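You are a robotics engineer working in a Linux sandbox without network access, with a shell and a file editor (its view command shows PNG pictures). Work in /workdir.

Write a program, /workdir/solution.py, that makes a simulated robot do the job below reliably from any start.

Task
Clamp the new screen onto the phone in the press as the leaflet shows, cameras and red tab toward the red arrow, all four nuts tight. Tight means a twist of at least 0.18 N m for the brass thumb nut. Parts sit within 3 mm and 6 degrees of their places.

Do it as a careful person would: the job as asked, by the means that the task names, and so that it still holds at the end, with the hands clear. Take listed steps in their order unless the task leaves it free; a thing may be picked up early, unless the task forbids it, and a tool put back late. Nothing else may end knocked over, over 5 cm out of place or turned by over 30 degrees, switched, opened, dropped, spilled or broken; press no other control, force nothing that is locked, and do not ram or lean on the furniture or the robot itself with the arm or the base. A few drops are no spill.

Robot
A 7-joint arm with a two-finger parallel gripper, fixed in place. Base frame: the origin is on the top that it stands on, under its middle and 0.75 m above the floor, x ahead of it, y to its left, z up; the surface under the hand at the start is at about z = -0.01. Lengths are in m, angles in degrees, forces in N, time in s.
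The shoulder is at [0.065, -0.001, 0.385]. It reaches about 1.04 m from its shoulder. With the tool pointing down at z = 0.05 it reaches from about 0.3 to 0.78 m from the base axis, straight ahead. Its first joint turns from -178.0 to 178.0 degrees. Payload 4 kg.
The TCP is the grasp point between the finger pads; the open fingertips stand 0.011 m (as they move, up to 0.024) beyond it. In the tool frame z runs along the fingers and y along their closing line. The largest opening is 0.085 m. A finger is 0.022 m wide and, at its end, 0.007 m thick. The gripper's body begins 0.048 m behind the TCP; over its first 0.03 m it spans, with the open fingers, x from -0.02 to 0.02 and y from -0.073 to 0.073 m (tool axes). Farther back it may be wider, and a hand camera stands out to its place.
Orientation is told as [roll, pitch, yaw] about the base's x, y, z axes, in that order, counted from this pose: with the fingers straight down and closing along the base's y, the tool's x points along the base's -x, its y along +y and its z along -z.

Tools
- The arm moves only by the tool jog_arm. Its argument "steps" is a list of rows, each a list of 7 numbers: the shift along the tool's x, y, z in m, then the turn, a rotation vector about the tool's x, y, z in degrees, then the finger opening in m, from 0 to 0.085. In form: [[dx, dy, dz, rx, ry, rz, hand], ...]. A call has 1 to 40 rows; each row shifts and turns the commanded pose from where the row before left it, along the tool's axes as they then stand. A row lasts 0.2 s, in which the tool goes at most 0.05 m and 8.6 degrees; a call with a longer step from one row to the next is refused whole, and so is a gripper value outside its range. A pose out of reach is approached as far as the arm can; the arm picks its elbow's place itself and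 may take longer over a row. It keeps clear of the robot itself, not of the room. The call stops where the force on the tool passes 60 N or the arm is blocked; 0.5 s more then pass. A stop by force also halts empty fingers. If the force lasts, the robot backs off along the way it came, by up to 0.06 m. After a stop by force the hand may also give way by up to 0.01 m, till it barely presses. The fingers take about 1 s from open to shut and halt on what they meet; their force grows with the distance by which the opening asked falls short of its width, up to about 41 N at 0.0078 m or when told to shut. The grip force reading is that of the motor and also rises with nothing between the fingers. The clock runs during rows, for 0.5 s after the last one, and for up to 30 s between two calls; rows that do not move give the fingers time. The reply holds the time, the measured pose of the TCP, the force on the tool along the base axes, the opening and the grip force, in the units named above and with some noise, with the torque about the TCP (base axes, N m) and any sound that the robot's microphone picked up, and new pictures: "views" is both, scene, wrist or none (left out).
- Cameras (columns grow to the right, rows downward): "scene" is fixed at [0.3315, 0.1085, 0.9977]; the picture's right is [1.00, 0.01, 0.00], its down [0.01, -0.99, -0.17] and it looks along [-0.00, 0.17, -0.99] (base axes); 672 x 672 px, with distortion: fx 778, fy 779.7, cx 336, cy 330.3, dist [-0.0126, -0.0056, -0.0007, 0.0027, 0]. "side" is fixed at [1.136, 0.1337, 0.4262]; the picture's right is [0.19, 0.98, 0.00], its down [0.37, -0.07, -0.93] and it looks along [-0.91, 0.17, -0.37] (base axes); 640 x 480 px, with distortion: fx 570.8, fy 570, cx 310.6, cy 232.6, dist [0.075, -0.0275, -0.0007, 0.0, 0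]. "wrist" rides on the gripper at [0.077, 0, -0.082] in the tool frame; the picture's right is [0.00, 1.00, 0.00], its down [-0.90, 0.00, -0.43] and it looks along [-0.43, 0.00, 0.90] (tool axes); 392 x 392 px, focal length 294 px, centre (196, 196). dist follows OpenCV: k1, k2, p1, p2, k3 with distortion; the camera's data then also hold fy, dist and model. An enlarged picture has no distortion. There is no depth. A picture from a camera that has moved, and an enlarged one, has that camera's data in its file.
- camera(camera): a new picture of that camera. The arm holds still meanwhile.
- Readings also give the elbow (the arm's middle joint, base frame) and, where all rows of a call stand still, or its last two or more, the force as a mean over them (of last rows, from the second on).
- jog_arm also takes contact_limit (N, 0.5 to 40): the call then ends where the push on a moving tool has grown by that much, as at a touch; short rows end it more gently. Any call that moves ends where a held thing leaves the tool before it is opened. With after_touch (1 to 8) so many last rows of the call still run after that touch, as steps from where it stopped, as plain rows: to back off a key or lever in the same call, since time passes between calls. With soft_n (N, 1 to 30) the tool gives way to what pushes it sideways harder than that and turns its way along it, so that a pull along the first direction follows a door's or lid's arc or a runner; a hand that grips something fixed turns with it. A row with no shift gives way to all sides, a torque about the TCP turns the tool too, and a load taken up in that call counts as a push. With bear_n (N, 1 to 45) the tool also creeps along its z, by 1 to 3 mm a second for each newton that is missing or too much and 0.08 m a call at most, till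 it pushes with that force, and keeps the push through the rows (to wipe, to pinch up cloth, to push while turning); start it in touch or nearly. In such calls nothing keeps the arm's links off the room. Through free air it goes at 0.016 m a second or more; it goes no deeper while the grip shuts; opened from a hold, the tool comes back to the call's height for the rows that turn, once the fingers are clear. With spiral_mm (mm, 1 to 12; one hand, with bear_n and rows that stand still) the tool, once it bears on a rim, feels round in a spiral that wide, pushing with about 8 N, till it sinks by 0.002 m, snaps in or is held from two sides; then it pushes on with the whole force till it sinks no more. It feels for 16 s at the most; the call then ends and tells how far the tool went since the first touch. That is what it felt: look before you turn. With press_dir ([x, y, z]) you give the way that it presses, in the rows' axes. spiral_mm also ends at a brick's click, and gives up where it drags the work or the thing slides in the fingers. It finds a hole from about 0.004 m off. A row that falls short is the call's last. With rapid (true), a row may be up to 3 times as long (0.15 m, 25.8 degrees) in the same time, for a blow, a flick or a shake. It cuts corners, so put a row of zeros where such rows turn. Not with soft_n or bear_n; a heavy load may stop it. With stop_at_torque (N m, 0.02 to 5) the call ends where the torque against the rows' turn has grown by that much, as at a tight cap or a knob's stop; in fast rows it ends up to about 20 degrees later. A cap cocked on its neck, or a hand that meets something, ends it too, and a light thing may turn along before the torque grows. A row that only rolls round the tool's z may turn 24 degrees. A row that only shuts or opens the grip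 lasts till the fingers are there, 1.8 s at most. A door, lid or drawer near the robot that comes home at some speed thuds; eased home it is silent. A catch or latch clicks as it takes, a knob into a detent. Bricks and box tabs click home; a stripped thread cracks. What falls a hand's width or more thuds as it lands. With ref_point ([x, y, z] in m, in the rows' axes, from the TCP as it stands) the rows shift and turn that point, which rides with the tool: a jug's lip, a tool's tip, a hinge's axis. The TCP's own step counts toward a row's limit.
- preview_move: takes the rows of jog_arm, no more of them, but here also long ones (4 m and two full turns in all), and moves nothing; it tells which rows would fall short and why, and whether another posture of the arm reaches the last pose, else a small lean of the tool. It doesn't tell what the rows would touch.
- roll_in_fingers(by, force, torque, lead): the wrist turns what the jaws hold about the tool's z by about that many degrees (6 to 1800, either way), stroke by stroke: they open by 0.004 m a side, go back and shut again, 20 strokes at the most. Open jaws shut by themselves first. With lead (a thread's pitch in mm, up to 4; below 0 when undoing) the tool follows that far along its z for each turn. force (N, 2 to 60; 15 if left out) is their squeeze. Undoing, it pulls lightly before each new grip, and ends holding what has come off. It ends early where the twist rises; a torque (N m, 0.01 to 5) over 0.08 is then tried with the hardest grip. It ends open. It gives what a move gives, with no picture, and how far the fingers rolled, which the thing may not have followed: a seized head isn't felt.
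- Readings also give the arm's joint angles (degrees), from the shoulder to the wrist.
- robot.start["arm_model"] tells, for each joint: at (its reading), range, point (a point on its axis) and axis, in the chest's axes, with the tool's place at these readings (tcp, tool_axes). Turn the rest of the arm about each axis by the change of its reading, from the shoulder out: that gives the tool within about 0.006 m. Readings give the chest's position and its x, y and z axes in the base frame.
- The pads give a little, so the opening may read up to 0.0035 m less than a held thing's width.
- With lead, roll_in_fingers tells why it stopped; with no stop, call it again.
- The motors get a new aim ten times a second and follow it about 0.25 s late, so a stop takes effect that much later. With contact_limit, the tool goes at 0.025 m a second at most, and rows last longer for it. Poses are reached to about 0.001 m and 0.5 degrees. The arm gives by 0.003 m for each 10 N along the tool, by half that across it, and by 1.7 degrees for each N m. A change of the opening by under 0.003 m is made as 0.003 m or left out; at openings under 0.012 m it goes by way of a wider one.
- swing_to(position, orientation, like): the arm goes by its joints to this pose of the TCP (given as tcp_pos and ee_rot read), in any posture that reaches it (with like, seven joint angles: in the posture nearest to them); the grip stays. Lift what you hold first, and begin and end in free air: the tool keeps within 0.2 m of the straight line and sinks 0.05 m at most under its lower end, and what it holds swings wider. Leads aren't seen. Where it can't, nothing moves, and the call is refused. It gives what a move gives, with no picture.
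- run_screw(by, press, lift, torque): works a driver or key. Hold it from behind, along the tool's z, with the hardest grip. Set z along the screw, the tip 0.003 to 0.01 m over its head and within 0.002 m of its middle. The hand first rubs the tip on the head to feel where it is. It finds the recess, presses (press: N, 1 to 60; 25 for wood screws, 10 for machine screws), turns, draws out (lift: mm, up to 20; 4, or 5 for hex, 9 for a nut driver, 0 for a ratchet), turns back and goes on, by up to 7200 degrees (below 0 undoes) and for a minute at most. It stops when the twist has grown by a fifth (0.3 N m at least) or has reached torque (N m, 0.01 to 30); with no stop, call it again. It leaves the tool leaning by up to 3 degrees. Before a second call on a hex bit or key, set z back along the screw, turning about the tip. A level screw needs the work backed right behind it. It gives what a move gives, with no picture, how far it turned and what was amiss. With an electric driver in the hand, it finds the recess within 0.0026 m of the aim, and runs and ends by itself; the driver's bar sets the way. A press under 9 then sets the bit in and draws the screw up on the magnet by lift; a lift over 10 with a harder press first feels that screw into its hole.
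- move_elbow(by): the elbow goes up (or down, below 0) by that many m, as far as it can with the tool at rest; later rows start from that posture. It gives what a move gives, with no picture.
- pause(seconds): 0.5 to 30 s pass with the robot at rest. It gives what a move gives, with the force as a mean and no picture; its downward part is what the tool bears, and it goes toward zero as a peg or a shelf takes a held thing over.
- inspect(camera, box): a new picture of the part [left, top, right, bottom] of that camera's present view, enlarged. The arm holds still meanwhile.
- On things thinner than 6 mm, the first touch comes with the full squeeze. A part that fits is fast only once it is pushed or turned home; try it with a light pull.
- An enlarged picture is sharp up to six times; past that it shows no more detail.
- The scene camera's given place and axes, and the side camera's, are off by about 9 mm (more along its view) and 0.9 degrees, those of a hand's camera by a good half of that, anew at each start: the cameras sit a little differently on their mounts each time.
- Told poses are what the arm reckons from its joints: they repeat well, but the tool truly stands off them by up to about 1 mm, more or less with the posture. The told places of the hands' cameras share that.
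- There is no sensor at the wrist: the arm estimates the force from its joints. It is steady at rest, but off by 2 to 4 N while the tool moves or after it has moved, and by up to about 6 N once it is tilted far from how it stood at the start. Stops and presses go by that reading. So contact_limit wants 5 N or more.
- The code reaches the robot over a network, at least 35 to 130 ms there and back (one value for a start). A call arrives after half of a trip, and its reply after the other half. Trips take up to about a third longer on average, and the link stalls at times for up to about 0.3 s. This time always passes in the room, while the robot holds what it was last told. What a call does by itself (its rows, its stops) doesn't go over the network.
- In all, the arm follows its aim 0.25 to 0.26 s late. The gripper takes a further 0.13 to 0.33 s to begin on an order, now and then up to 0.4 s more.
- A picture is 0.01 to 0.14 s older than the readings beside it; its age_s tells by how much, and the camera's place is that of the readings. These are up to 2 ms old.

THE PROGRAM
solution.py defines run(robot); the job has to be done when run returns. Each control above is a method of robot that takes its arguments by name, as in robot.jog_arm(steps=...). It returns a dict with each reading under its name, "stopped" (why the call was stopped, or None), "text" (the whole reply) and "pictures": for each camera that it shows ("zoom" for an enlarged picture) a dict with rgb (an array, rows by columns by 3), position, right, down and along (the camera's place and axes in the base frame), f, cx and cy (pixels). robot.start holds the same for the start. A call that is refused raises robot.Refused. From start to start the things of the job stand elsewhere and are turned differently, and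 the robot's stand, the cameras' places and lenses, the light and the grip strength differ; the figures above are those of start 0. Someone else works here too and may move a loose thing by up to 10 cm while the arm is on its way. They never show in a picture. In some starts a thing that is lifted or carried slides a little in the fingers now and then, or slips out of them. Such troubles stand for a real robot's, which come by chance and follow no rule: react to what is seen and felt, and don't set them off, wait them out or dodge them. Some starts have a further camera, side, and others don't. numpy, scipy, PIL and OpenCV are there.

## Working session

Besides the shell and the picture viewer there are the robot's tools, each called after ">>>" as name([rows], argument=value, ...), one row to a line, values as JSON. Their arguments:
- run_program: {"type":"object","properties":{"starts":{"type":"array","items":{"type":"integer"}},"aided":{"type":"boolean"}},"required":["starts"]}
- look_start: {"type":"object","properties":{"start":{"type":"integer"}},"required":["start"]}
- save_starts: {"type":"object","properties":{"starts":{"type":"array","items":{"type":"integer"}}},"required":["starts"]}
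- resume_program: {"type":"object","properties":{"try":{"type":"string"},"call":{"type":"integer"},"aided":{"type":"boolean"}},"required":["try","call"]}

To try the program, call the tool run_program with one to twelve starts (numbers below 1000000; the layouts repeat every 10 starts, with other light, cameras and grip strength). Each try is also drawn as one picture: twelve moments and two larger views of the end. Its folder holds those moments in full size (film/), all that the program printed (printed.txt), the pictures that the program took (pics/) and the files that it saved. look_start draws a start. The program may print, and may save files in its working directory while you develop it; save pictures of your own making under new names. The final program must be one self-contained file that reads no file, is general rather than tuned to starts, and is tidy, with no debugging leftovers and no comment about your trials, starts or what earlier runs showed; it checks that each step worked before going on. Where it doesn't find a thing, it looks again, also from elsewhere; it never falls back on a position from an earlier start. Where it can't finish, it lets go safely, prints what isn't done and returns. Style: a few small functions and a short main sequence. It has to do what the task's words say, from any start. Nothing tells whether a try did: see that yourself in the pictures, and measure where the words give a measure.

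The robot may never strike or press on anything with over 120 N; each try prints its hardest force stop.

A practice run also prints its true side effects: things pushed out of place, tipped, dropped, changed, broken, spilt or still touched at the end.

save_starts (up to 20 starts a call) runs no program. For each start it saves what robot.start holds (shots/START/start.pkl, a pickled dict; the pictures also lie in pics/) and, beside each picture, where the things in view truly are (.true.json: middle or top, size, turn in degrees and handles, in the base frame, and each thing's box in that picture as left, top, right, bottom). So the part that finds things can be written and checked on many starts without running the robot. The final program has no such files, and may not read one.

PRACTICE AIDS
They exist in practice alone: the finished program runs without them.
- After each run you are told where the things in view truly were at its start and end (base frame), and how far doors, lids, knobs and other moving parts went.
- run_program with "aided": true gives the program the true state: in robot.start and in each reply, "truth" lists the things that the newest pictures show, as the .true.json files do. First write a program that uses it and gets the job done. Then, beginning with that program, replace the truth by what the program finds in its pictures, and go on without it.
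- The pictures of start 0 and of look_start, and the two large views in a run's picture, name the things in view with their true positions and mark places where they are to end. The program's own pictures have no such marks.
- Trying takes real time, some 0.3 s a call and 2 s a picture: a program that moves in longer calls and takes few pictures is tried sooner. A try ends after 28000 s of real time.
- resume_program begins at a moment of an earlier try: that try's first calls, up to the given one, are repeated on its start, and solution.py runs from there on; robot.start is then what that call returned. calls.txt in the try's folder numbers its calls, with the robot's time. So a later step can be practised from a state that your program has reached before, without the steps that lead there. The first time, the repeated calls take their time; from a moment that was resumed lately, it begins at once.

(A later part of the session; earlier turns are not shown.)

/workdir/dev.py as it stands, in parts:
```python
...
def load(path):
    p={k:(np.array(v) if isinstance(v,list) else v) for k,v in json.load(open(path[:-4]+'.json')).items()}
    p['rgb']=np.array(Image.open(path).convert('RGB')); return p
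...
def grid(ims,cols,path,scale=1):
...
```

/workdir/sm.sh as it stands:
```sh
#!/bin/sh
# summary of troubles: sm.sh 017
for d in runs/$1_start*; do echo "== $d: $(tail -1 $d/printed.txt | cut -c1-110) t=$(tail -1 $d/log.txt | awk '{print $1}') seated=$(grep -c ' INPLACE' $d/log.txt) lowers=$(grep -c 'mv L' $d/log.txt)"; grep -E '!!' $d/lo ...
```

>>> run_program(starts=[20,21,22,23])

```text
start 20: the program ran to its end; ended at 750 s after 162 calls; force stops 0; side effects: none; picture: runs/024_start20/film.png
truly, at the start (base frame, m): black rubber cushion middle [0.134, 0.414, 0.003], turned -1.0 degrees; screenless phone middle [0.132, 0.322, 0.004], turned -1.0 degrees; new screen middle [0.13, 0.234, 0.002], turned -1.0 degrees; orange silicone pad middle [0.58, 0.198, 0.003], turned 9.0 degrees; pressure plate middle [0.566, 0.285, 0.005], turned 9.0 degrees; red clamp bar middle [0.553, 0.364, 0.005], turned 9.0 degrees; red clamp bar middle [0.545, 0.418, 0.005], turned 9.0 degrees; brass thumb nut middle [0.263, 0.461, -0.002], turned 42.0 degrees; brass thumb nut middle [0.419, 0.463, -0.002], turned -123.0 degrees; brass thumb nut middle [0.359, 0.181, -0.002], turned -174.0 degrees; brass thumb nut middle [0.318, 0.24, -0.002], turned -26.0 degrees; grey phone mat middle [0.132, 0.324, -0.005], turned -1.0 degrees; screen press leaflet middle [0.327, 0.619, 0.123], turned 2.0 degrees; screen box middle [-0.18, 0.425, 0.015], turned -4.0 degrees; sleeve box middle [-0.24, 0.565, 0.015], turned 6.0 degrees
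truly, at the end (base frame, m): black rubber cushion middle [0.345, 0.35, 0.009], turned 0.0 degrees; screenless phone middle [0.289, 0.35, 0.033], turned -2.0 degrees; new screen middle [0.13, 0.234, 0.002], turned -1.0 degrees; orange silicone pad middle [0.58, 0.198, 0.003], turned 9.0 degrees; pressure plate middle [0.566, 0.285, 0.005], turned 9.0 degrees; red clamp bar middle [0.553, 0.364, 0.005], turned 9.0 degrees; red clamp bar middle [0.545, 0.418, 0.005], turned 9.0 degrees; brass thumb nut middle [0.263, 0.461, -0.002], turned 42.0 degrees; brass thumb nut middle [0.419, 0.463, -0.002], turned -123.0 degrees; brass thumb nut middle [0.359, 0.181, -0.002], turned -174.0 degrees; brass thumb nut middle [0.318, 0.24, -0.002], turned -26.0 degrees; grey press parts mat middle [0.563, 0.301, -0.005], turned 9.0 degrees; return label middle [0.75, 0.434, 0.043], turned 0.0 degrees; wall charger middle [0.747, 0.342, 0.001], turned 0.0 degrees; steel label block middle [0.75, 0.451, 0.016], turned 0.0 degrees; sleeved phone middle [0.748, 0.228, -0.001], turned 90.0 degrees
Stopped because no loose phone was found. Not done: phone, screen, pad, plate, bars, nuts, tightening.

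start 21: the program ran to its end; ended at 643 s after 406 calls; force stops 0; side effects: none; picture: runs/024_start21/film.png
truly, at the start (base frame, m): black rubber cushion middle [0.317, -0.09, 0.013], turned -39.0 degrees; screenless phone middle [0.259, -0.161, 0.014], turned -39.0 degrees; new screen middle [0.203, -0.229, 0.012], turned -39.0 degrees; orange silicone pad middle [0.48, -0.536, 0.013], turned -40.0 degrees; pressure plate middle [0.537, -0.469, 0.015], turned -40.0 degrees; red clamp bar middle [0.588, -0.408, 0.015], turned -40.0 degrees; red clamp bar middle [0.623, -0.366, 0.015], turned -40.0 degrees; brass thumb nut middle [0.33, -0.382, 0.008], turned 164.0 degrees; brass thumb nut middle [0.262, -0.35, 0.008], turned 159.0 degrees; brass thumb nut middle [0.462, -0.156, 0.008], turned 95.0 degrees; brass thumb nut middle [0.544, -0.241, 0.008], turned 113.0 degrees; screen press leaflet middle [0.607, -0.099, 0.133], turned -41.0 degrees; grey phone mat middle [0.26, -0.16, 0.005], turned -39.0 degrees
truly, at the end (base frame, m): black rubber cushion middle [0.421, -0.279, 0.018], turned -45.0 degrees; screenless phone middle [0.421, -0.279, 0.024], turned -45.0 degrees; new screen middle [0.421, -0.28, 0.029], turned -45.0 degrees; orange silicone pad middle [0.421, -0.28, 0.034], turned -45.0 degrees; pressure plate middle [0.421, -0.28, 0.042], turned -45.0 degrees; red clamp bar middle [0.449, -0.306, 0.052], turned 45.0 degrees; red clamp bar middle [0.395, -0.253, 0.052], turned 45.0 degrees; brass thumb nut middle [0.36, -0.286, 0.07], turned 159.0 degrees; brass thumb nut middle [0.414, -0.34, 0.07], turned 157.0 degrees; brass thumb nut middle [0.482, -0.272, 0.07], turned 96.0 degrees; brass thumb nut middle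 [0.428, -0.218, 0.07], turned 29.0 degrees; grey press parts mat middle [0.547, -0.457, 0.005], turned -40.0 degrees; grey phone mat middle [0.26, -0.16, 0.005], turned -39.0 degrees; screen press leaflet middle [0.607, -0.099, 0.133], turned -41.0 degrees; wall charger middle [0.699, -0.569, 0.011], turned -45.0 degrees; return label middle [0.767, -0.506, 0.053], turned -45.0 degrees
truly, parts that move: teal mailer left inner wall turns from 90 (shut) to 0 (open) degrees: 0 at the start, 0 to 0 on the way, 0 at the end
Stopped because short run. Not done: nuts, tightening.

start 22: the program ran to its end; ended at 671 s after 247 calls; force stops 0; side effects: none; picture: runs/024_start22/film.png
truly, at the start (base frame, m): black rubber cushion middle [0.158, 0.39, 0.003], turned 1.0 degrees; screenless phone middle [0.16, 0.298, 0.004], turned 1.0 degrees; new screen middle [0.161, 0.21, 0.002], turned 1.0 degrees; orange silicone pad middle [0.582, 0.208, 0.003], turned 9.0 degrees; pressure plate middle [0.568, 0.295, 0.005], turned 9.0 degrees; red clamp bar middle [0.556, 0.374, 0.005], turned 9.0 degrees; red clamp bar middle [0.548, 0.427, 0.005], turned 9.0 degrees; brass thumb nut middle [0.172, 0.506, -0.002], turned 42.0 degrees; brass thumb nut middle [0.304, 0.225, -0.002], turned -69.0 degrees; brass thumb nut middle [0.436, 0.253, -0.002], turned 76.0 degrees; brass thumb nut middle [0.356, 0.205, -0.002], turned -60.0 degrees; grey phone mat middle [0.159, 0.3, -0.005], turned 1.0 degrees; screen press leaflet middle [0.433, 0.589, 0.123], turned 0.0 degrees; grey press parts mat middle [0.566, 0.311, -0.005], turned 9.0 degrees
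truly, at the end (base frame, m): black rubber cushion middle [0.345, 0.35, 0.009], turned 0.0 degrees; screenless phone middle [0.345, 0.35, 0.014], turned 0.0 degrees; new screen middle [0.345, 0.35, 0.019], turned 0.0 degrees; orange silicone pad middle [0.345, 0.35, 0.024], turned 0.0 degrees; pressure plate middle [0.345, 0.35, 0.032], turned 0.0 degrees; red clamp bar middle [0.462, 0.345, 0.01], turned 47.0 degrees; red clamp bar middle [0.383, 0.351, 0.042], turned 89.0 degrees; brass thumb nut middle [0.172, 0.506, -0.002], turned 42.0 degrees; brass thumb nut middle [0.304, 0.225, -0.002], turned -69.0 degrees; brass thumb nut middle [0.436, 0.253, -0.002], turned 76.0 degrees; brass thumb nut middle [0.356, 0.205, -0.002], turned -60.0 degrees; grey phone mat middle [0.159, 0.3, -0.005], turned 1.0 degrees; screen press leaflet middle [0.433, 0.589, 0.123], turned 0.0 degrees
truly, parts that move: teal mailer left inner wall turns from 90 (shut) to 0 (open) degrees: 0 at the start, 0 to 0 on the way, 0 at the end
Stopped because no loose clamp bar was found. Not done: bars, nuts, tightening.

start 23: the program ran to its end; ended at 876 s after 478 calls; force stops 0; side effects: none; picture: runs/024_start23/film.png
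truly, at the start (base frame, m): black rubber cushion middle [0.301, -0.111, 0.013], turned -40.0 degrees; screenless phone middle [0.242, -0.181, 0.014], turned -40.0 degrees; new screen middle [0.185, -0.248, 0.012], turned -40.0 degrees; orange silicone pad middle [0.473, -0.494, 0.013], turned -48.0 degrees; pressure plate middle [0.538, -0.434, 0.015], turned -48.0 degrees; red clamp bar middle [0.597, -0.38, 0.015], turned -48.0 degrees; red clamp bar middle [0.637, -0.344, 0.015], turned -48.0 degrees; brass thumb nut middle [0.286, -0.311, 0.008], turned 119.0 degrees; brass thumb nut middle [0.534, -0.219, 0.008], turned -75.0 degrees; brass thumb nut middle [0.354, -0.374, 0.008], turned 108.0 degrees; brass thumb nut middle [0.267, -0.382, 0.008], turned -99.0 degrees; grey press parts mat middle [0.549, -0.424, 0.005], turned -48.0 degrees; screen press leaflet middle [0.578, -0.066, 0.133], turned -43.0 degrees; grey phone mat middle [0.243, -0.179, 0.005], turned -40.0 degrees
truly, at the end (base frame, m): black rubber cushion middle [0.421, -0.279, 0.018], turned -45.0 degrees; screenless phone middle [0.421, -0.279, 0.024], turned -45.0 degrees; new screen middle [0.421, -0.279, 0.029], turned -45.0 degrees; orange silicone pad middle [0.421, -0.279, 0.034], turned -45.0 degrees; pressure plate middle [0.421, -0.279, 0.042], turned -45.0 degrees; red clamp bar middle [0.447, -0.306, 0.052], turned 45.0 degrees; red clamp bar middle [0.393, -0.252, 0.052], turned 45.0 degrees; brass thumb nut middle [0.428, -0.219, 0.07], turned 112.0 degrees; brass thumb nut middle [0.481, -0.272, 0.07], turned -68.0 degrees; brass thumb nut middle [0.409, -0.263, 0.057], turned 109.0 degrees; brass thumb nut middle [0.36, -0.286, 0.07], turned -114.0 degrees; grey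 press parts mat middle [0.549, -0.424, 0.005], turned -48.0 degrees; return label middle [0.766, -0.506, 0.053], turned -45.0 degrees; wall charger middle [0.699, -0.569, 0.011], turned -45.0 degrees; steel label block middle [0.778, -0.494, 0.026], turned -45.0 degrees; sleeved phone middle [0.619, -0.651, 0.009], turned 45.0 degrees
Stopped because no loose thumb nut was found. Not done: nuts, tightening.
```

```bash
cd /workdir; ./sm.sh 024 22 | cut -c1-90; cat > after.py <<'EOF'
# the first whole wrist picture after the last drop of each run: after.py RUN...
import sys,re,glob
from dev import *
ims=[]
for run in sys.argv[1:]:
    log=open(f'runs/{run}/log.txt').read()
    t=float(re.findall(r'([\d.]+) !! DROP',log)[-1])
    cams=[float(l.split()[1]) for l in open(f'runs/{run}/calls.txt') if l.split()[-1]=='camera']
    fs=sorted(glob.glob(f'runs/{run}/pics/*_wrist.png'))[1:]
    k=[i for i,c in enumerate(cams) if c>t][0]
    print(fs[k],len(fs),len(cams));ims.append(cv2.resize(load(fs[k])['rgb'],None,fx=1.3,fy=1.3))
grid(ims,3,'v/a.png')
EOF
python3 after.py 024_start20 024_start22 024_start23
```

```text
== runs/024_start20: Stopped because no loose phone was found. Not done: phone, screen, pa
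 62.0 !! DROP black cushion [-45.8 0.1 49. ]
 117.3 !! ASIDE
 117.3 !! the black cushion could not be taken by its middle
 193.5 !! DROP phone [-0.3 -0.2 42.8]
 266.0 !! the phone is not where it was seen
== runs/024_start21: Stopped because short run. Not done: nuts, tightening. t=642.6 seated
 64.3 !! DROP black cushion [ 1.4 0.1 31.1]
 64.3 !! the black cushion slipped out
 87.0 !! DROP phone [ 0.1 -0.1 24.9]
 87.0 !! the phone slipped out
 107.3 !! DROP new screen [-139.8 -29. 38.5]
 195.8 !! DROP orange pad [-0.5 -0.4 22.8]
 216.5 !! DROP pressure plate [33.1 0.1 29.9]
 297.4 !! DROP clamp bar [ 6.8 -43. 49.8]
 367.1 !! ASIDE
 367.1 !! the clamp bar could not be taken by its middle
 451.5 !! DROP clamp bar [ 59.2 -176.3 50.3]
 534.7 !! DROP thumb nut [ 0.2 0.4 12.9]
 534.7 !! the thumb nut slipped out
 552.0 !! DROP thumb nut [24.3 16.4 41.3]
 599.3 !! DROP thumb nut [ 0.3 -0. 13.9]
 599.3 !! the thumb nut slipped out
 616.4 !! DROP thumb nut [-39.7 -45.3 34.9]
== runs/024_start22: Stopped because no loose clamp bar was found. Not done: bars, nuts, t
 62.3 !! DROP black cushion [ 0.4 0.9 37.7]
 84.2 !! DROP phone [ 0.6 0.3 25.3]
 84.2 !! the phone slipped out
 106.5 !! DROP new screen [-46. 0.2 40.1]
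 196.8 !! DROP orange pad [-0.2 0.3 22.4]
 218.5 !! DROP pressure plate [ 0.4 0.1 16.9]
 239.2 !! DROP clamp bar [ 4. -31.2 49.4]
== runs/024_start23: Stopped because no loose thumb nut was found. Not done: nuts, tighten
 57.0 !! DROP black cushion [-129.7 0.2 48.6]
 61.2 !! the black cushion is out of reach
 128.4 !! the black cushion is not where it was seen
 205.6 !! DROP phone [-129.3 0.4 42.7]
 345.2 !! DROP new screen [-152.9 -58.3 38.8]
 425.1 !! DROP orange pad [ 187.8 -114.6 34. ]
 500.7 !! DROP pressure plate [0.5 0.2 8.8]
 500.7 !! the pressure plate slipped out
 519.8 !! DROP clamp bar [ 40.8 -119.4 50.4]
 572.5 !! stopped in row 4: the held thing left the tool; the commanded pose is now the me
 660.4 !! DROP clamp bar [ 54.1 -117.5 49.4]
 739.5 !! DROP thumb nut [ 0.2 76.3 0.4]
 781.9 !! DROP thumb nut [-0.3 0.6 35. ]
 819.1 !! DROP thumb nut [ 2. -133.1 -0.3]
runs/024_start20/pics/126_wrist.png 23 23
runs/024_start22/pics/211_wrist.png 28 28
runs/024_start23/pics/459_wrist.png 43 43
```

View /workdir/v/a.png

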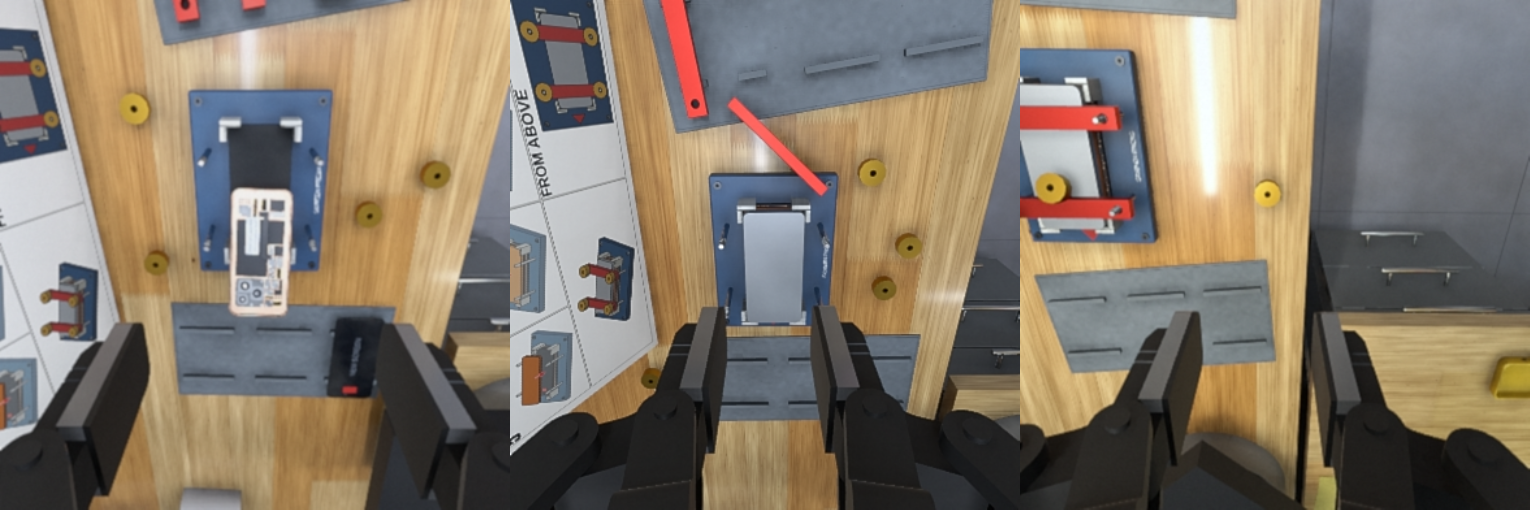

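```bash
cd /workdir && wc -l src/*.py && cat build.sh && cat src/a_geometry.py src/b_models.py
```

```text
   78 src/a_geometry.py
   76 src/b_models.py
  141 src/c_vision.py
  103 src/d_parts.py
  143 src/e_arm.py
   86 src/f_press.py
  414 src/g_bench.py
 1041 total
#!/bin/sh
cd /workdir; cat src/[a-z]_*.py "$@" > solution.py; python3 -m py_compile solution.py && wc -l solution.py
"""Clamp a new screen onto a phone in the screen press.

Poses are 4 x 4 matrices in the base frame. A thing's frame has its origin in the middle of
its top face, z up and x along its length; the press's x points away from its red arrow.
"""
import contextlib
import itertools
import re
from dataclasses import dataclass

import cv2
import numpy as np
from scipy.ndimage import shift
from scipy.optimize import least_squares
from scipy.spatial.transform import Rotation

MM = 0.001
inv = np.linalg.inv


class Trouble(Exception):
    """A step could not be done."""


class Lost(Trouble):
    """A part is nowhere to be seen."""


# ---------------------------------------------------------------- poses

def frame(x=0.0, y=0.0, z=0.0, yaw=0.0, pitch=0.0, roll=0.0):
    pose = np.eye(4)
    pose[:3, :3] = Rotation.from_euler("xyz", [roll, pitch, yaw], degrees=True).as_matrix()
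    pose[:3, 3] = x, y, z
    return pose


DOWNWARD = frame(roll=180)      # the tool over a thing, with the hand camera on its +x side


def carry(pose, points):
    return np.asarray(points) @ pose[:3, :3].T + pose[:3, 3]


def wrap(angle):
    return (angle + 180) % 360 - 180


def yaw_of(pose):
    return np.degrees(np.arctan2(pose[1, 0], pose[0, 0]))


def tilt_of(pose):
    return np.degrees(np.arccos(min(1.0, abs(pose[2, 2]))))


def apart(a, b):
    """Level distance between two poses."""
    return np.hypot(*(a[:2, 3] - b[:2, 3]))


def at_height(pose, z):
    moved = pose.copy()
    moved[2, 3] = z
    return moved


def raised(pose, by):
    return at_height(pose, pose[2, 3] + by)


def levelled(pose):
    return frame(*pose[:3, 3], yaw_of(pose))


def offset_of(pose):
    """A pose's shift and its turn as a rotation vector in degrees."""
    return pose[:3, 3], Rotation.from_matrix(pose[:3, :3]).as_rotvec(degrees=True)


# ---------------------------------------------------------------- shapes of the things
# An outline is a table of edge points: x, y, z, the outward normal, and the height of the wall
# below. A wall that faces the camera is seen by its foot, or left out if its height is UNCLEAR.

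UNCLEAR = np.nan


def line(start, end, z=0.0, wall=UNCLEAR, spacing=2.5):
    """Edge points between two corners, taken anticlockwise; sizes in mm."""
    start, end = np.array(start, float), np.array(end, float)
    length = np.hypot(*(end - start))
    dx, dy = (end - start) / length
    count = max(2, round(length / spacing))
    return np.array([[*(start + (end - start) * (k + 0.5) / count) * MM, z * MM, dy, -dx, wall * MM]
                     for k in range(count)])


def arc(x, y, radius, count, z=0.0, wall=0.0, span=360):
    angles = np.radians((np.arange(count) + 0.5) * span / count)
    return np.array([[(x + radius * c) * MM, (y + radius * s) * MM, z * MM, c, s, wall * MM]
                     for c, s in zip(np.cos(angles), np.sin(angles))])


def mirrored(*edges):
    """A whole outline from its quarter."""
    quarter = np.vstack(edges)
    return np.vstack([quarter * [sx, sy, 1, sx, sy, 1] for sx in (1, -1) for sy in (1, -1)])


def slab_edges(z, wall):
    return mirrored(line((62, 0), (62, 22), z, wall, 1.5), arc(55, 22, 7, 4, z, wall, span=90),
                    line((55, 29), (0, 29), z, wall))


@dataclass(frozen=True, eq=False)
class Kind:
    name: str
    thickness: float
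    edges: np.ndarray
    bite: float                 # how far below its top the fingertips take it
    length: float = 0.124
    width: float = 0.058
    rest: float = 0.010         # how high over the table it is laid out


# The phone's shiny rim gives no sure edge, so it is known by its label, battery, chip and camera lenses.
PHONE_LENSES = [(-38.4, 1.7, 4.4), (-31.4, 13.9, 4.4), (-44.9, 16.0, 3.3)]      # x, y, radius in mm
PHONE_INSIDES = np.vstack([
    line((0, 14), (0, 2), 0, 0, 1.5), line((1, 1.5), (30, 1.5), 0, 0), line((30, 14.6), (1, 14.6), 0, 0),
    line((30, 23.3), (-19, 23.3), -1.1, 0), line((12, -22), (31, -22), -1.1, 0),
    line((52.9, -21), (52.9, -9), -2.5, 0, 1), *(arc(*lens, 14, -0.4) for lens in PHONE_LENSES)])

CUSHION = Kind("black cushion", 0.005, slab_edges(-0.7, 3), 0.012)
PHONE = Kind("phone", 0.007, PHONE_INSIDES, 0.013)
SCREEN = Kind("new screen", 0.003, slab_edges(-0.3, 0.5), 0.010)
PAD = Kind("orange pad", 0.006, slab_edges(-0.7, 0), 0.012)
PLATE = Kind("pressure plate", 0.010, slab_edges(-1, 0), 0.0115)
BAR = Kind("clamp bar", 0.010, mirrored(line((59, 0), (59, 8), -0.5, 0, 1), line((58, 8.8), (0, 8.8), -0.5, 0),
                                        arc(48, 0, 4.2, 14, span=180)), 0.015, 0.118, 0.018)
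NUT = Kind("thumb nut", 0.016, np.vstack([arc(0, 0, 12.7, 48), arc(0, 0, 3.2, 16)]), 0.014, 0.025, 0.025, 0.0)

SCREEN_TAB = frame(x=-0.047)

PRESS_EDGES = np.vstack([
    mirrored(line((89.7, 0), (89.7, 58), -1.7, spacing=5), line((84, 63.7), (0, 63.7), -1.7, spacing=5),
             line((67.5, 17), (67.5, 33), 25.9), line((66, 34.5), (50, 34.5), 25.9),
             arc(81, 55, 4, 8, 2.3, UNCLEAR)),
    line((-71.9, -10), (-71.9, 10), wall=0), line((-73, 11.3), (-85, 1), wall=0),
    line((-85, -1), (-73, -11.3), wall=0)])
BED_HEIGHT = 0.016                      # over the table; the heights below are over the bed
GUIDE_TOP, THREAD_START, STUD_TOP = 0.026, 0.0465, 0.053
STUD_X, STUD_Y = 0.038, 0.048
STUD_POINTS = np.vstack([arc(sx * 38, sy * 48, 3, 6, z)[:, :3] for sx in (1, -1) for sy in (1, -1) for z in (35, 53)])
PITCH = 1.0                             # mm
```

```bash
cd /workdir && cat src/c_vision.py src/d_parts.py
```

```text
# ---------------------------------------------------------------- pictures

class View:
    """A picture with its camera's pose, corrected by the error of the camera's mount."""

    def __init__(self, picture, mount=np.eye(4)):
        self.told = np.eye(4)
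        self.told[:3] = np.column_stack([picture[k] for k in ("right", "down", "along", "position")])
        self.pose = self.told @ mount
        self.lens = np.array([[picture["f"], 0, picture["cx"]],
                              [0, picture.get("fy", picture["f"]), picture["cy"]], [0, 0, 1.0]])
        self.rgb = np.asarray(picture["rgb"], np.float32)
        if picture.get("dist") is not None:
            self.rgb = cv2.undistort(self.rgb, self.lens, np.asarray(picture["dist"], float))

    def project(self, points):
        rays = carry(inv(self.pose), points) @ self.lens.T
        return rays[..., :2] / np.maximum(rays[..., 2:], 1e-6)

    def sample(self, pixels):
        """Colours at a 2-D array of pixels; NaN outside the picture."""
        return cv2.remap(self.rgb, pixels.astype(np.float32), None, cv2.INTER_LINEAR,
                         borderValue=(np.nan,) * 3)

    def plan(self, pose, half_x, half_y, step):
        """The plane of a pose as seen from straight above, and the places of its cells."""
        x, y = np.meshgrid(np.arange(-half_x, half_x + step / 2, step),
                           np.arange(-half_y, half_y + step / 2, step))
        places = carry(pose, np.dstack([x, y, np.zeros_like(x)]))
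        return self.sample(self.project(places)), places

    def pixel_at(self, pose):
        """The size of a pixel at a pose's distance."""
        return np.linalg.norm(self.pose[:3, 3] - pose[:3, 3]) / self.lens[0, 0]


def is_red(rgb, ratio=1.5):
    red, green, blue = np.moveaxis(rgb, -1, 0)
    return (red > ratio * np.maximum(green, blue) + 10) & (blue + 5 > 0.6 * green)


def spot_press(view, height):
    """Rough pose of the press: a blue plate of the right size with a red arrow at one end."""
    step = 2 * MM
    rgb, places = view.plan(frame(*view.pose[:2, 3], height), 0.75, 0.75, step)
    blueness = (rgb[..., 2] - rgb[..., 0]) / (rgb[..., 2] + rgb[..., 0] + 10)
    best, best_error = None, 0.3
    for threshold in (0.08, 0.15, 0.22):
        blue = cv2.morphologyEx(np.uint8(blueness > threshold), cv2.MORPH_OPEN, np.ones((2, 2)))
        for contour in cv2.findContours(blue, cv2.RETR_EXTERNAL, cv2.CHAIN_APPROX_SIMPLE)[0]:
            middle, sides, angle = cv2.minAreaRect(contour)
            length, width = max(sides) * step, min(sides) * step
            if not 0.14 < length < 0.22 or cv2.contourArea(contour) < 0.75 * sides[0] * sides[1]:
                continue
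            scale = length / 0.180
            error = abs(scale - 1) + 2 * abs(width / scale / 0.128 - 1)
            centre = places[0, 0] + step * np.array([*middle, 0])
            centre = view.pose[:3, 3] + (centre - view.pose[:3, 3]) / scale
            for end in (0, 180):
                pose = frame(*centre, angle + end + 90 * (sides[0] < sides[1]))
                arrow = view.plan(pose @ frame(x=-0.077), 0.012, 0.014, MM)[0]
                if error < best_error and is_red(arrow, 1.9).mean() > 0.04:
                    best, best_error = pose, error
    return best


def find_edges(view, pose, edges, reach):
    """Look across each visible model edge, within reach (m), for the sharpest change of colour.

    Returns the model points, the picture's normals there, the pixels found and their contrast.
    """
    facing = np.sum((carry(inv(pose), view.pose[:3, 3])[:2] - edges[:, :2]) * edges[:, 3:5], axis=1) > 0
    model = edges[:, :3] - np.outer(np.where(facing, edges[:, 5], 0), [0, 0, 1])
    clear = np.isfinite(model[:, 2])
    model, outward = model[clear], edges[clear, 3:5] @ pose[:3, :2].T
    points = carry(pose, model)
    pixels = view.project(points)
    along = view.project(points + MM * np.cross(pose[:3, 2], outward)) - pixels
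    normals = along[:, ::-1] * [1, -1] / np.linalg.norm(along, axis=1, keepdims=True)
    span = max(3.0, reach / view.pixel_at(pose))
    offsets = np.arange(-span - 1, span + 1.25, 0.5)
    across = pixels[:, None] + offsets[:, None] * normals[:, None]
    profile = np.mean([view.sample(across + k * along[:, None]) for k in (-0.6, 0, 0.6)], axis=0)
    contrast = np.linalg.norm(profile[:, 3:] - profile[:, :-3], axis=2)
    offsets = (offsets[3:] + offsets[:-3]) / 2
    use = np.isfinite(contrast).all(axis=1)
    contrast = contrast[use]
    peak = 1 + np.argmax((contrast * np.exp(-(offsets / span) ** 2))[:, 1:-1], axis=1)
    before, top, after = (contrast[np.arange(len(peak)), peak + k] for k in (-1, 0, 1))
    offset = offsets[peak] + 0.5 * np.clip((after - before) / (4 * top - 2 * before - 2 * after + 1e-6), -1, 1)
    return model[use], normals[use], pixels[use] + offset[:, None] * normals[use], top


def nudged(pose, change):
    """A pose shifted (mm) and turned (degrees: yaw, pitch, roll) in its own frame."""
    return pose @ frame(*np.multiply(change[:3], MM), *change[3:])


def fit_outline(view, pose, edges, give, reaches=(4, 3, 2, 1.2, 0.8)):
    """Fit an outline to a picture; give says how far each of nudged's six values may stray.

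    Returns the pose and the share of the visible outline that lies on an edge in the picture.
    """
    change, share, pixel = np.zeros(6), 0.0, view.pixel_at(pose) / MM
    for reach in reaches:
        points, normals, found, contrast = find_edges(view, nudged(pose, change), edges, reach * MM)
        if len(points) < len(edges) / 4:
            return pose, 0.0
        weight = np.minimum(contrast / 20, 1)

        def misses(change):
            seen = view.project(carry(nudged(pose, change), points))
            return np.sum((seen - found) * normals, axis=1) * pixel

        def residuals(change):
            off = misses(change) / (reach / 3)
            return np.r_[weight * off / (1 + off ** 2) ** 0.4, change / give]

        change = least_squares(residuals, change, max_nfev=20).x
        share = np.mean((np.abs(misses(change)) < max(0.45, 0.6 * pixel)) & (contrast > 8))
    return nudged(pose, change), share


def best_fit(view, guesses, edges, give):
    """The best of the fits from several guesses, the likeliest first: a later one has to be clearly better."""
    best, best_share = guesses[0], 0.0
    for guess in guesses:
        pose, share = fit_outline(view, guess, edges, give)
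        if share > best_share + 0.02:
            best, best_share = pose, share
        if best_share > 0.95:
            break
    return best, best_share


def along_sight(view, pose, lifts):
    """The pose moved along the camera's line of sight, so that it rises by each lift (mm)."""
    sight = view.pose[:3, 3] - pose[:3, 3]
    return [frame(*sight / sight[2] * lift * MM) @ pose for lift in lifts]


# ---------------------------------------------------------------- recognising the parts

def peaks(score, least):
    """Row and column of each local maximum of a map."""
    return np.argwhere((score >= cv2.dilate(score, np.ones((9, 9), np.uint8))) & (score > least))


def rectangles(view, kind, centre, tilt, radius):
    """Scored poses round a centre, tilted as given, where all four sides of a part lie on edges."""
    step = 2 * MM
    length, width = kind.length / step, kind.width / step
    for yaw in range(0, 180, 3):
        pose = centre @ frame(0, 0, 0, yaw, *tilt)
        rgb, places = view.plan(pose, radius + kind.length / 2, radius + kind.length / 2, step)
        across, along = (np.nan_to_num(np.linalg.norm(slope, axis=2))
                         for slope in np.gradient(np.sqrt(rgb + 10), axis=(0, 1)))
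        ends = cv2.blur(np.tanh(2 * np.maximum(along - across, 0)), (1, round(0.8 * width) | 1))
        sides = cv2.blur(np.tanh(2 * np.maximum(across - along, 0)), (round(0.9 * length) | 1, 1))
        score = np.prod([shift(ends, (0, sign * length / 2), order=1) * shift(sides, (sign * width / 2, 0), order=1)
                         for sign in (1, -1)], axis=0) ** 0.25
        for row, column in peaks(score, 0.5):
            yield score[row, column], frame(*places[row, column] - pose[:3, 3]) @ pose


def yellow_rings(view, centre, radius):
    """Scored poses round a centre where a disc of a nut's size is yellower than all about it."""
    rgb, places = view.plan(centre, radius + 0.03, radius + 0.03, MM)
    red, green, blue = np.moveaxis(np.nan_to_num(rgb), 2, 0)
    yellow = (green - blue - 0.5 * np.abs(red - green)) / (green + blue + 10)
    distance = np.hypot(*np.mgrid[-22:23, -22:23])
    inside, outside = (np.float32((low < distance) & (distance < high)) for low, high in ((5, 12), (15, 22)))
    score = cv2.filter2D(yellow, -1, inside / inside.sum() - outside / outside.sum())
    for row, column in peaks(score, 0.06):
        yield score[row, column], frame(*places[row, column], yaw_of(centre))


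def shows_lenses(view, pose):
    shade = view.plan(pose, 0.06, 0.028, MM)[0].mean(axis=2)
    spots = cv2.blur(shade, (13, 13)) / (cv2.blur(shade, (5, 5)) + 10)
    spots = cv2.dilate(spots, np.ones((7, 7), np.uint8))
    return all(spots[round(y) + 28, round(x) + 60] > 1.3 for x, y, _ in PHONE_LENSES)


def looks_like(view, kind, pose):
    """Whether the face at a pose has the part's colours and marks, the right way round."""
    face = view.plan(pose, kind.length / 2 - 4 * MM, kind.width / 2 - 4 * MM, MM)[0]
    if not np.isfinite(face).all():
        return False
    colour = red, green, blue = np.median(face, axis=(0, 1))
    if kind is BAR:
        return is_red(colour)
    if kind is NUT:
        hole = view.plan(pose, 1.5 * MM, 1.5 * MM, MM)[0] - colour
        return green > 0.58 * red and blue < 0.75 * green and np.abs(hole).mean() > 0.13 * colour.mean()
    if kind is PHONE:
        return shows_lenses(view, pose)
    grey = 0.65 < (blue + 5) / (red + 5) < 1.6
    tabs = [is_red(view.plan(end @ SCREEN_TAB, 4 * MM, 7 * MM, MM)[0]).mean() > 0.4
            for end in (pose, pose @ frame(yaw=180))]
    if kind is SCREEN:
        return grey and tabs[0] and not tabs[1]
    shade = cv2.GaussianBlur(np.log(face.mean(axis=2) + 20), (0, 0), 1.5)
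    if any(tabs) or np.mean(np.hypot(*np.gradient(shade)) > 0.04) > 0.1:
        return False
    if kind is PAD:
        return green < 0.8 * red and blue < 0.6 * green
    surround = view.plan(pose, kind.length / 2, kind.width / 2 + 8 * MM, MM)[0][[0, 2, -3, -1]]
    dark = colour.mean() < min(120, 0.82 * np.nanmedian(surround))
    return grey and dark == (kind is CUSHION)


def fit_part(view, kind, guesses, askew):
    """A lying part's pose near one of the guesses and how well it fits; unless askew it keeps their tilt."""
    lean = 5 if askew and kind is not NUT else 0.02
    give = [5, 5, 5 if askew else 0.5, 0.02 if kind is NUT else 3, lean, lean]
    pose, share = best_fit(view, guesses, kind.edges, give)
    return levelled(pose) if tilt_of(pose) < 2.5 else pose, share if looks_like(view, kind, pose) else 0.0


def locate(view, kind, centre, radius, tilts=((0, 0),), lifts=(0,)):
    """Pose and goodness of fit of each part of a kind that a picture shows within a radius of a centre.

    They are sought at the given tilts (pitch, roll) and at the given heights (mm) over the centre.
    """
    guesses = []
    for plane in along_sight(view, centre, lifts):
        guesses += yellow_rings(view, plane, radius) if kind is NUT else [
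            guess for tilt in tilts for guess in rectangles(view, kind, plane, tilt, radius)]
    fits = []
    for _, guess in sorted(guesses, key=lambda item: -item[0]):
        if len(fits) == 60 or apart(guess, centre) > radius or any(
                share > 0.85 and apart(guess, pose) < 0.02 for pose, share in fits):
            continue
        ends = [end for end in (guess, guess @ frame(yaw=180)) if looks_like(view, kind, end)]
        if ends:
            fits.append(fit_part(view, kind, ends if kind is PHONE else ends[:1], askew=len(lifts) > 1))
    found = []
    for pose, share in sorted(fits, key=lambda fit: -fit[1]):
        if share > 0.7 and all(apart(pose, other) > 0.02 for other, _ in found):
            found.append((pose, share))
    return found
```

```bash
cd /workdir && cat src/e_arm.py src/f_press.py
```

```text
# ---------------------------------------------------------------- the arm

def fingertip_lead(opening):
    """How far the fingertips stand beyond the TCP; they swing forward as they close."""
    return np.sqrt(0.0575 ** 2 - (opening / 2 - 0.0055) ** 2) - 0.033


def bearing(pose):
    """Direction of a pose as seen from the arm's first joint."""
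    return np.degrees(np.arctan2(pose[1, 3], pose[0, 3] - 0.06))


def box_corners(pose, half_x, half_y):
    return carry(pose, [[sx * half_x, sy * half_y, 0] for sx in (1, -1) for sy in (1, -1)])


class Arm:
    """Moves by absolute poses and takes pictures with the hand camera."""

    def __init__(self, robot):
        self.robot = robot
        self.take(robot.start)
        self.aim = self.pose
        self.opening = 0.085
        self.camera = inv(self.pose) @ View(robot.start["pictures"]["wrist"]).told
        self.mount = np.eye(4)

    def take(self, reading):
        self.reading = reading
        roll, pitch, yaw = reading["ee_rot"]
        self.pose = frame(*reading["tcp_pos"], yaw, pitch, roll) @ frame(pitch=180)

    def wrist_angle(self, goal):
        """About where the last joint would stand at a pose."""
        return wrap(self.reading["joint angles"][6] + yaw_of(goal) - bearing(goal)
                    - yaw_of(self.aim) + bearing(self.aim))

    def rows(self, goals, step, degrees=8):
        """Rows that lead through the poses, turning the way that the last joint can go."""
        rows, last = [], self.aim
        for start, goal in zip((self.aim, *goals), goals):
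            turn = wrap(yaw_of(goal) - yaw_of(start))
            if abs(turn) > 20:
                turn = self.wrist_angle(goal) - self.wrist_angle(start) + wrap(bearing(goal) - bearing(start))
            lean = Rotation.from_matrix((inv(frame(yaw=turn) @ start) @ goal)[:3, :3]).as_rotvec(degrees=True)
            way = goal[:3, 3] - start[:3, 3]
            count = 1 + int(max(np.linalg.norm(way) / step, (abs(turn) + np.linalg.norm(lean)) / degrees))
            for share in np.arange(1, count + 1) / count:
                pose = frame(yaw=turn * share) @ start
                pose[:3, :3] = pose[:3, :3] @ Rotation.from_rotvec(lean * share, degrees=True).as_matrix()
                pose[:3, 3] = start[:3, 3] + way * share
                rows.append([*np.concatenate(offset_of(inv(last) @ pose)).tolist(), self.opening])
                last = pose
        return rows

    def reaches(self, *goals):
        return (all(abs(self.wrist_angle(goal)) < 168 for goal in goals)
                and "fall short" not in self.robot.preview_move(steps=self.rows(goals, 0.1, 25))["text"])

    def jog(self, rows, **options):
        for first in range(0, len(rows), 40):
            self.take(self.robot.jog_arm(steps=rows[first:first + 40], views="none", **options))
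            if self.reading["stopped"]:
                break

    def attempt(self, goal, step, rest=0, **options):
        """Go straight toward a pose; true if it was reached.

        Rows count from the commanded pose, which is kept as the aim and eased toward the readings.
        """
        self.jog(self.rows([goal], step) + [[0.0] * 6 + [self.opening]] * rest, **options)
        stopped = self.reading["stopped"]
        aim = at_height(goal, self.pose[2, 3]) if stopped else goal
        miss, turn = offset_of(inv(aim) @ self.pose)
        error = max(np.linalg.norm(miss) / MM, 2 * np.linalg.norm(turn))
        if options and not stopped and error < 8:
            self.aim = aim
        else:
            self.aim = aim @ frame(*0.3 * miss, *0.3 * turn[::-1]) if error < 3 else self.pose
        return error < 3 and not stopped

    def move(self, goal, step=0.035, rest=0):
        for _ in range(3):
            if self.attempt(goal, step, rest):
                return
            if self.reading["stopped"]:
                break
        raise Trouble(self.reading["stopped"] or "the arm fell short of a pose")

    def lower(self, goal, step=4 * MM, force=6):
        """Go down gently; true if nothing was in the way."""
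        return self.attempt(goal, step, contact_limit=force)

    def rise(self, height):
        if self.aim[2, 3] < height - 2 * MM:
            self.move(at_height(self.aim, height), step=0.02)

    def straighten(self):
        """Return to the plain posture, elbow up, if the arm has wound itself out of it."""
        joints = self.reading["joint angles"]
        if abs(joints[4]) < 90 and abs(joints[2]) > 30:
            self.take(self.robot.move_elbow(by=0.3))
        elif abs(joints[4]) > 90 and self.opening > 0:
            self.rise(0.33)
            heading = float(bearing(self.pose))
            self.take(self.robot.swing_to(position=carry(frame(x=0.06, yaw=heading), [0.4, 0, 0.35]).tolist(),
                                          orientation=[0, 0, wrap(heading + 180)],
                                          like=[heading, 20, 0, 100, 0, 60, 0]))
            self.aim = self.pose

    def travel(self, goal, height):
        """Go to a pose by way of a height that clears everything."""
        self.rise(height)
        self.straighten()
        self.move(at_height(goal, max(height, goal[2, 3])), rest=1)
        if goal[2, 3] < height:
            self.move(goal, step=0.02)

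    def grip(self, opening):
        self.opening = opening
        self.jog([[0.0] * 6 + [opening]])

    def holds(self, kind):
        return self.opening == 0 and abs(self.reading["width"] - kind.width) < 4.5 * MM

    def view(self):
        return View(self.robot.camera(camera="wrist")["pictures"]["wrist"], self.mount)

    def close_view(self, pose, half_x, half_y):
        """An enlarged picture of a rectangle round a pose."""
        lens = self.robot.start["pictures"]["wrist"]
        rays = carry(inv(self.pose @ self.camera @ self.mount), box_corners(pose, half_x, half_y))
        pixels = rays[:, :2] / rays[:, 2:] * lens["f"] + [lens["cx"], lens["cy"]]
        full = len(lens["rgb"])
        side = np.clip(np.ptp(pixels, axis=0).max(), full / 6, full - 2)
        corner = np.clip((pixels.min(axis=0) + pixels.max(axis=0) - side) / 2, 0, full - side)
        box = [int(value) for value in (*corner, *(corner + side))]
        reply = self.robot.inspect(camera="wrist", box=box)
        if "tcp_pos" in reply:
            self.take(reply)
        return View(reply["pictures"]["zoom"], self.mount)


# ---------------------------------------------------------------- finding the press

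FAR_STATIONS = [(0, 0), (-80, 0), (0, -0.075), (100, 0), (0, 0.06), (45, -0.04), (-45, 0.04), (20, 0)]  # turn, shift
NEAR_TURNS = [90, -80, 0, 45, -45, 20]


def viewpoint(target, heading, height):
    """The tool pose from which the camera looks steeply down on a target; it leans back for a far one."""
    lean = -12 if np.hypot(*target[:2, 3]) > 0.62 else 0
    return frame(*target[:3, 3], heading, lean) @ frame(x=0.3 * height - 0.055, z=height) @ DOWNWARD


def search_press(arm):
    """Look for the press with both cameras, from ever new places of the arm."""
    pictures = arm.robot.start["pictures"]
    views = [View(pictures["scene"]), View(pictures["wrist"])]
    side = np.sign(bearing(arm.pose)) or 1
    for angle in side * np.array([15, 45, 75, -15, -45, -75, 0]):
        for view in views:
            press = spot_press(view, 0.01)
            if press is not None:
                return press
        for between in np.linspace(bearing(arm.aim), angle, 4)[1:]:
            arm.move(frame(x=0.06, yaw=between) @ frame(x=0.48, z=0.34) @ DOWNWARD)
        views = [arm.view(), View(arm.robot.camera(camera="scene")["pictures"]["scene"])]
    raise Trouble("the press was not found")


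def sight_press(arm, press, stations, count):
    """Picture the press from so many stations; returns each camera's told pose and the press as it saw it."""
    sightings = []
    for station in stations:
        arm.move(station, rest=2)
        view = arm.close_view(press, 0.115, 0.09) if sightings else arm.view()
        spotted = spot_press(view, press[2, 3])
        guesses = [press] + ([] if spotted is None else along_sight(view, spotted, range(0, 25, 5)))
        pose, share = best_fit(view, guesses, PRESS_EDGES, [5, 5, 10, 3, 1, 1])
        if share > 0.8:
            press = press if sightings else levelled(pose)
            sightings.append((view.told, inv(view.pose) @ pose))
        if len(sightings) == count:
            return sightings
    raise Trouble("the press could not be measured")


def solve_mount(sightings, press):
    """The camera mount's error and the press's pose, at its given height, that agree with all sightings."""
    def rays(pose):
        points = carry(pose, PRESS_EDGES[::4, :3])
        return points[:, :2] / points[:, 2:]

    def unpack(values):
        return nudged(np.eye(4), values[:6]), nudged(press, [*values[6:8], 0, values[8], 0, 0])

    def misses(values):
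        mount, pose = unpack(values)
        return np.ravel([rays(inv(told @ mount) @ pose) - rays(seen) for told, seen in sightings]) / MM

    return unpack(least_squares(misses, np.zeros(9)).x)


def touch_press(arm, press):
    """Pictures from upright poses leave the height open: settle it by a light touch."""
    arm.opening = 0.058
    tool = press @ frame(z=fingertip_lead(arm.opening)) @ DOWNWARD
    arm.travel(raised(tool, 0.03), tool[2, 3] + 0.12)
    if arm.lower(raised(tool, -0.035), step=3 * MM):
        raise Trouble("the press's bed was not where it was seen")
    press = raised(press, arm.pose[2, 3] - tool[2, 3])
    arm.rise(press[2, 3] + 0.1)
    arm.opening = 0.085
    return press


def measure_press(arm, press):
    """Measure the press, and with it how the hand camera really sits, from several sides, far and near."""
    arm.travel(viewpoint(press, yaw_of(press), 0.3), 0.32)
    far = sight_press(arm, press, [viewpoint(press @ frame(y=aside), yaw_of(press) + turn, 0.19)
                                   for turn, aside in FAR_STATIONS], 5)
    press = touch_press(arm, solve_mount(far, levelled(np.matmul(*far[0])))[1])
    arm.mount, press = solve_mount(far, press)
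    near = sight_press(arm, press, [press @ frame(z=0.1, yaw=turn) @ DOWNWARD for turn in NEAR_TURNS], 3)
    arm.mount, press = solve_mount(far + near, press)
    return press
```

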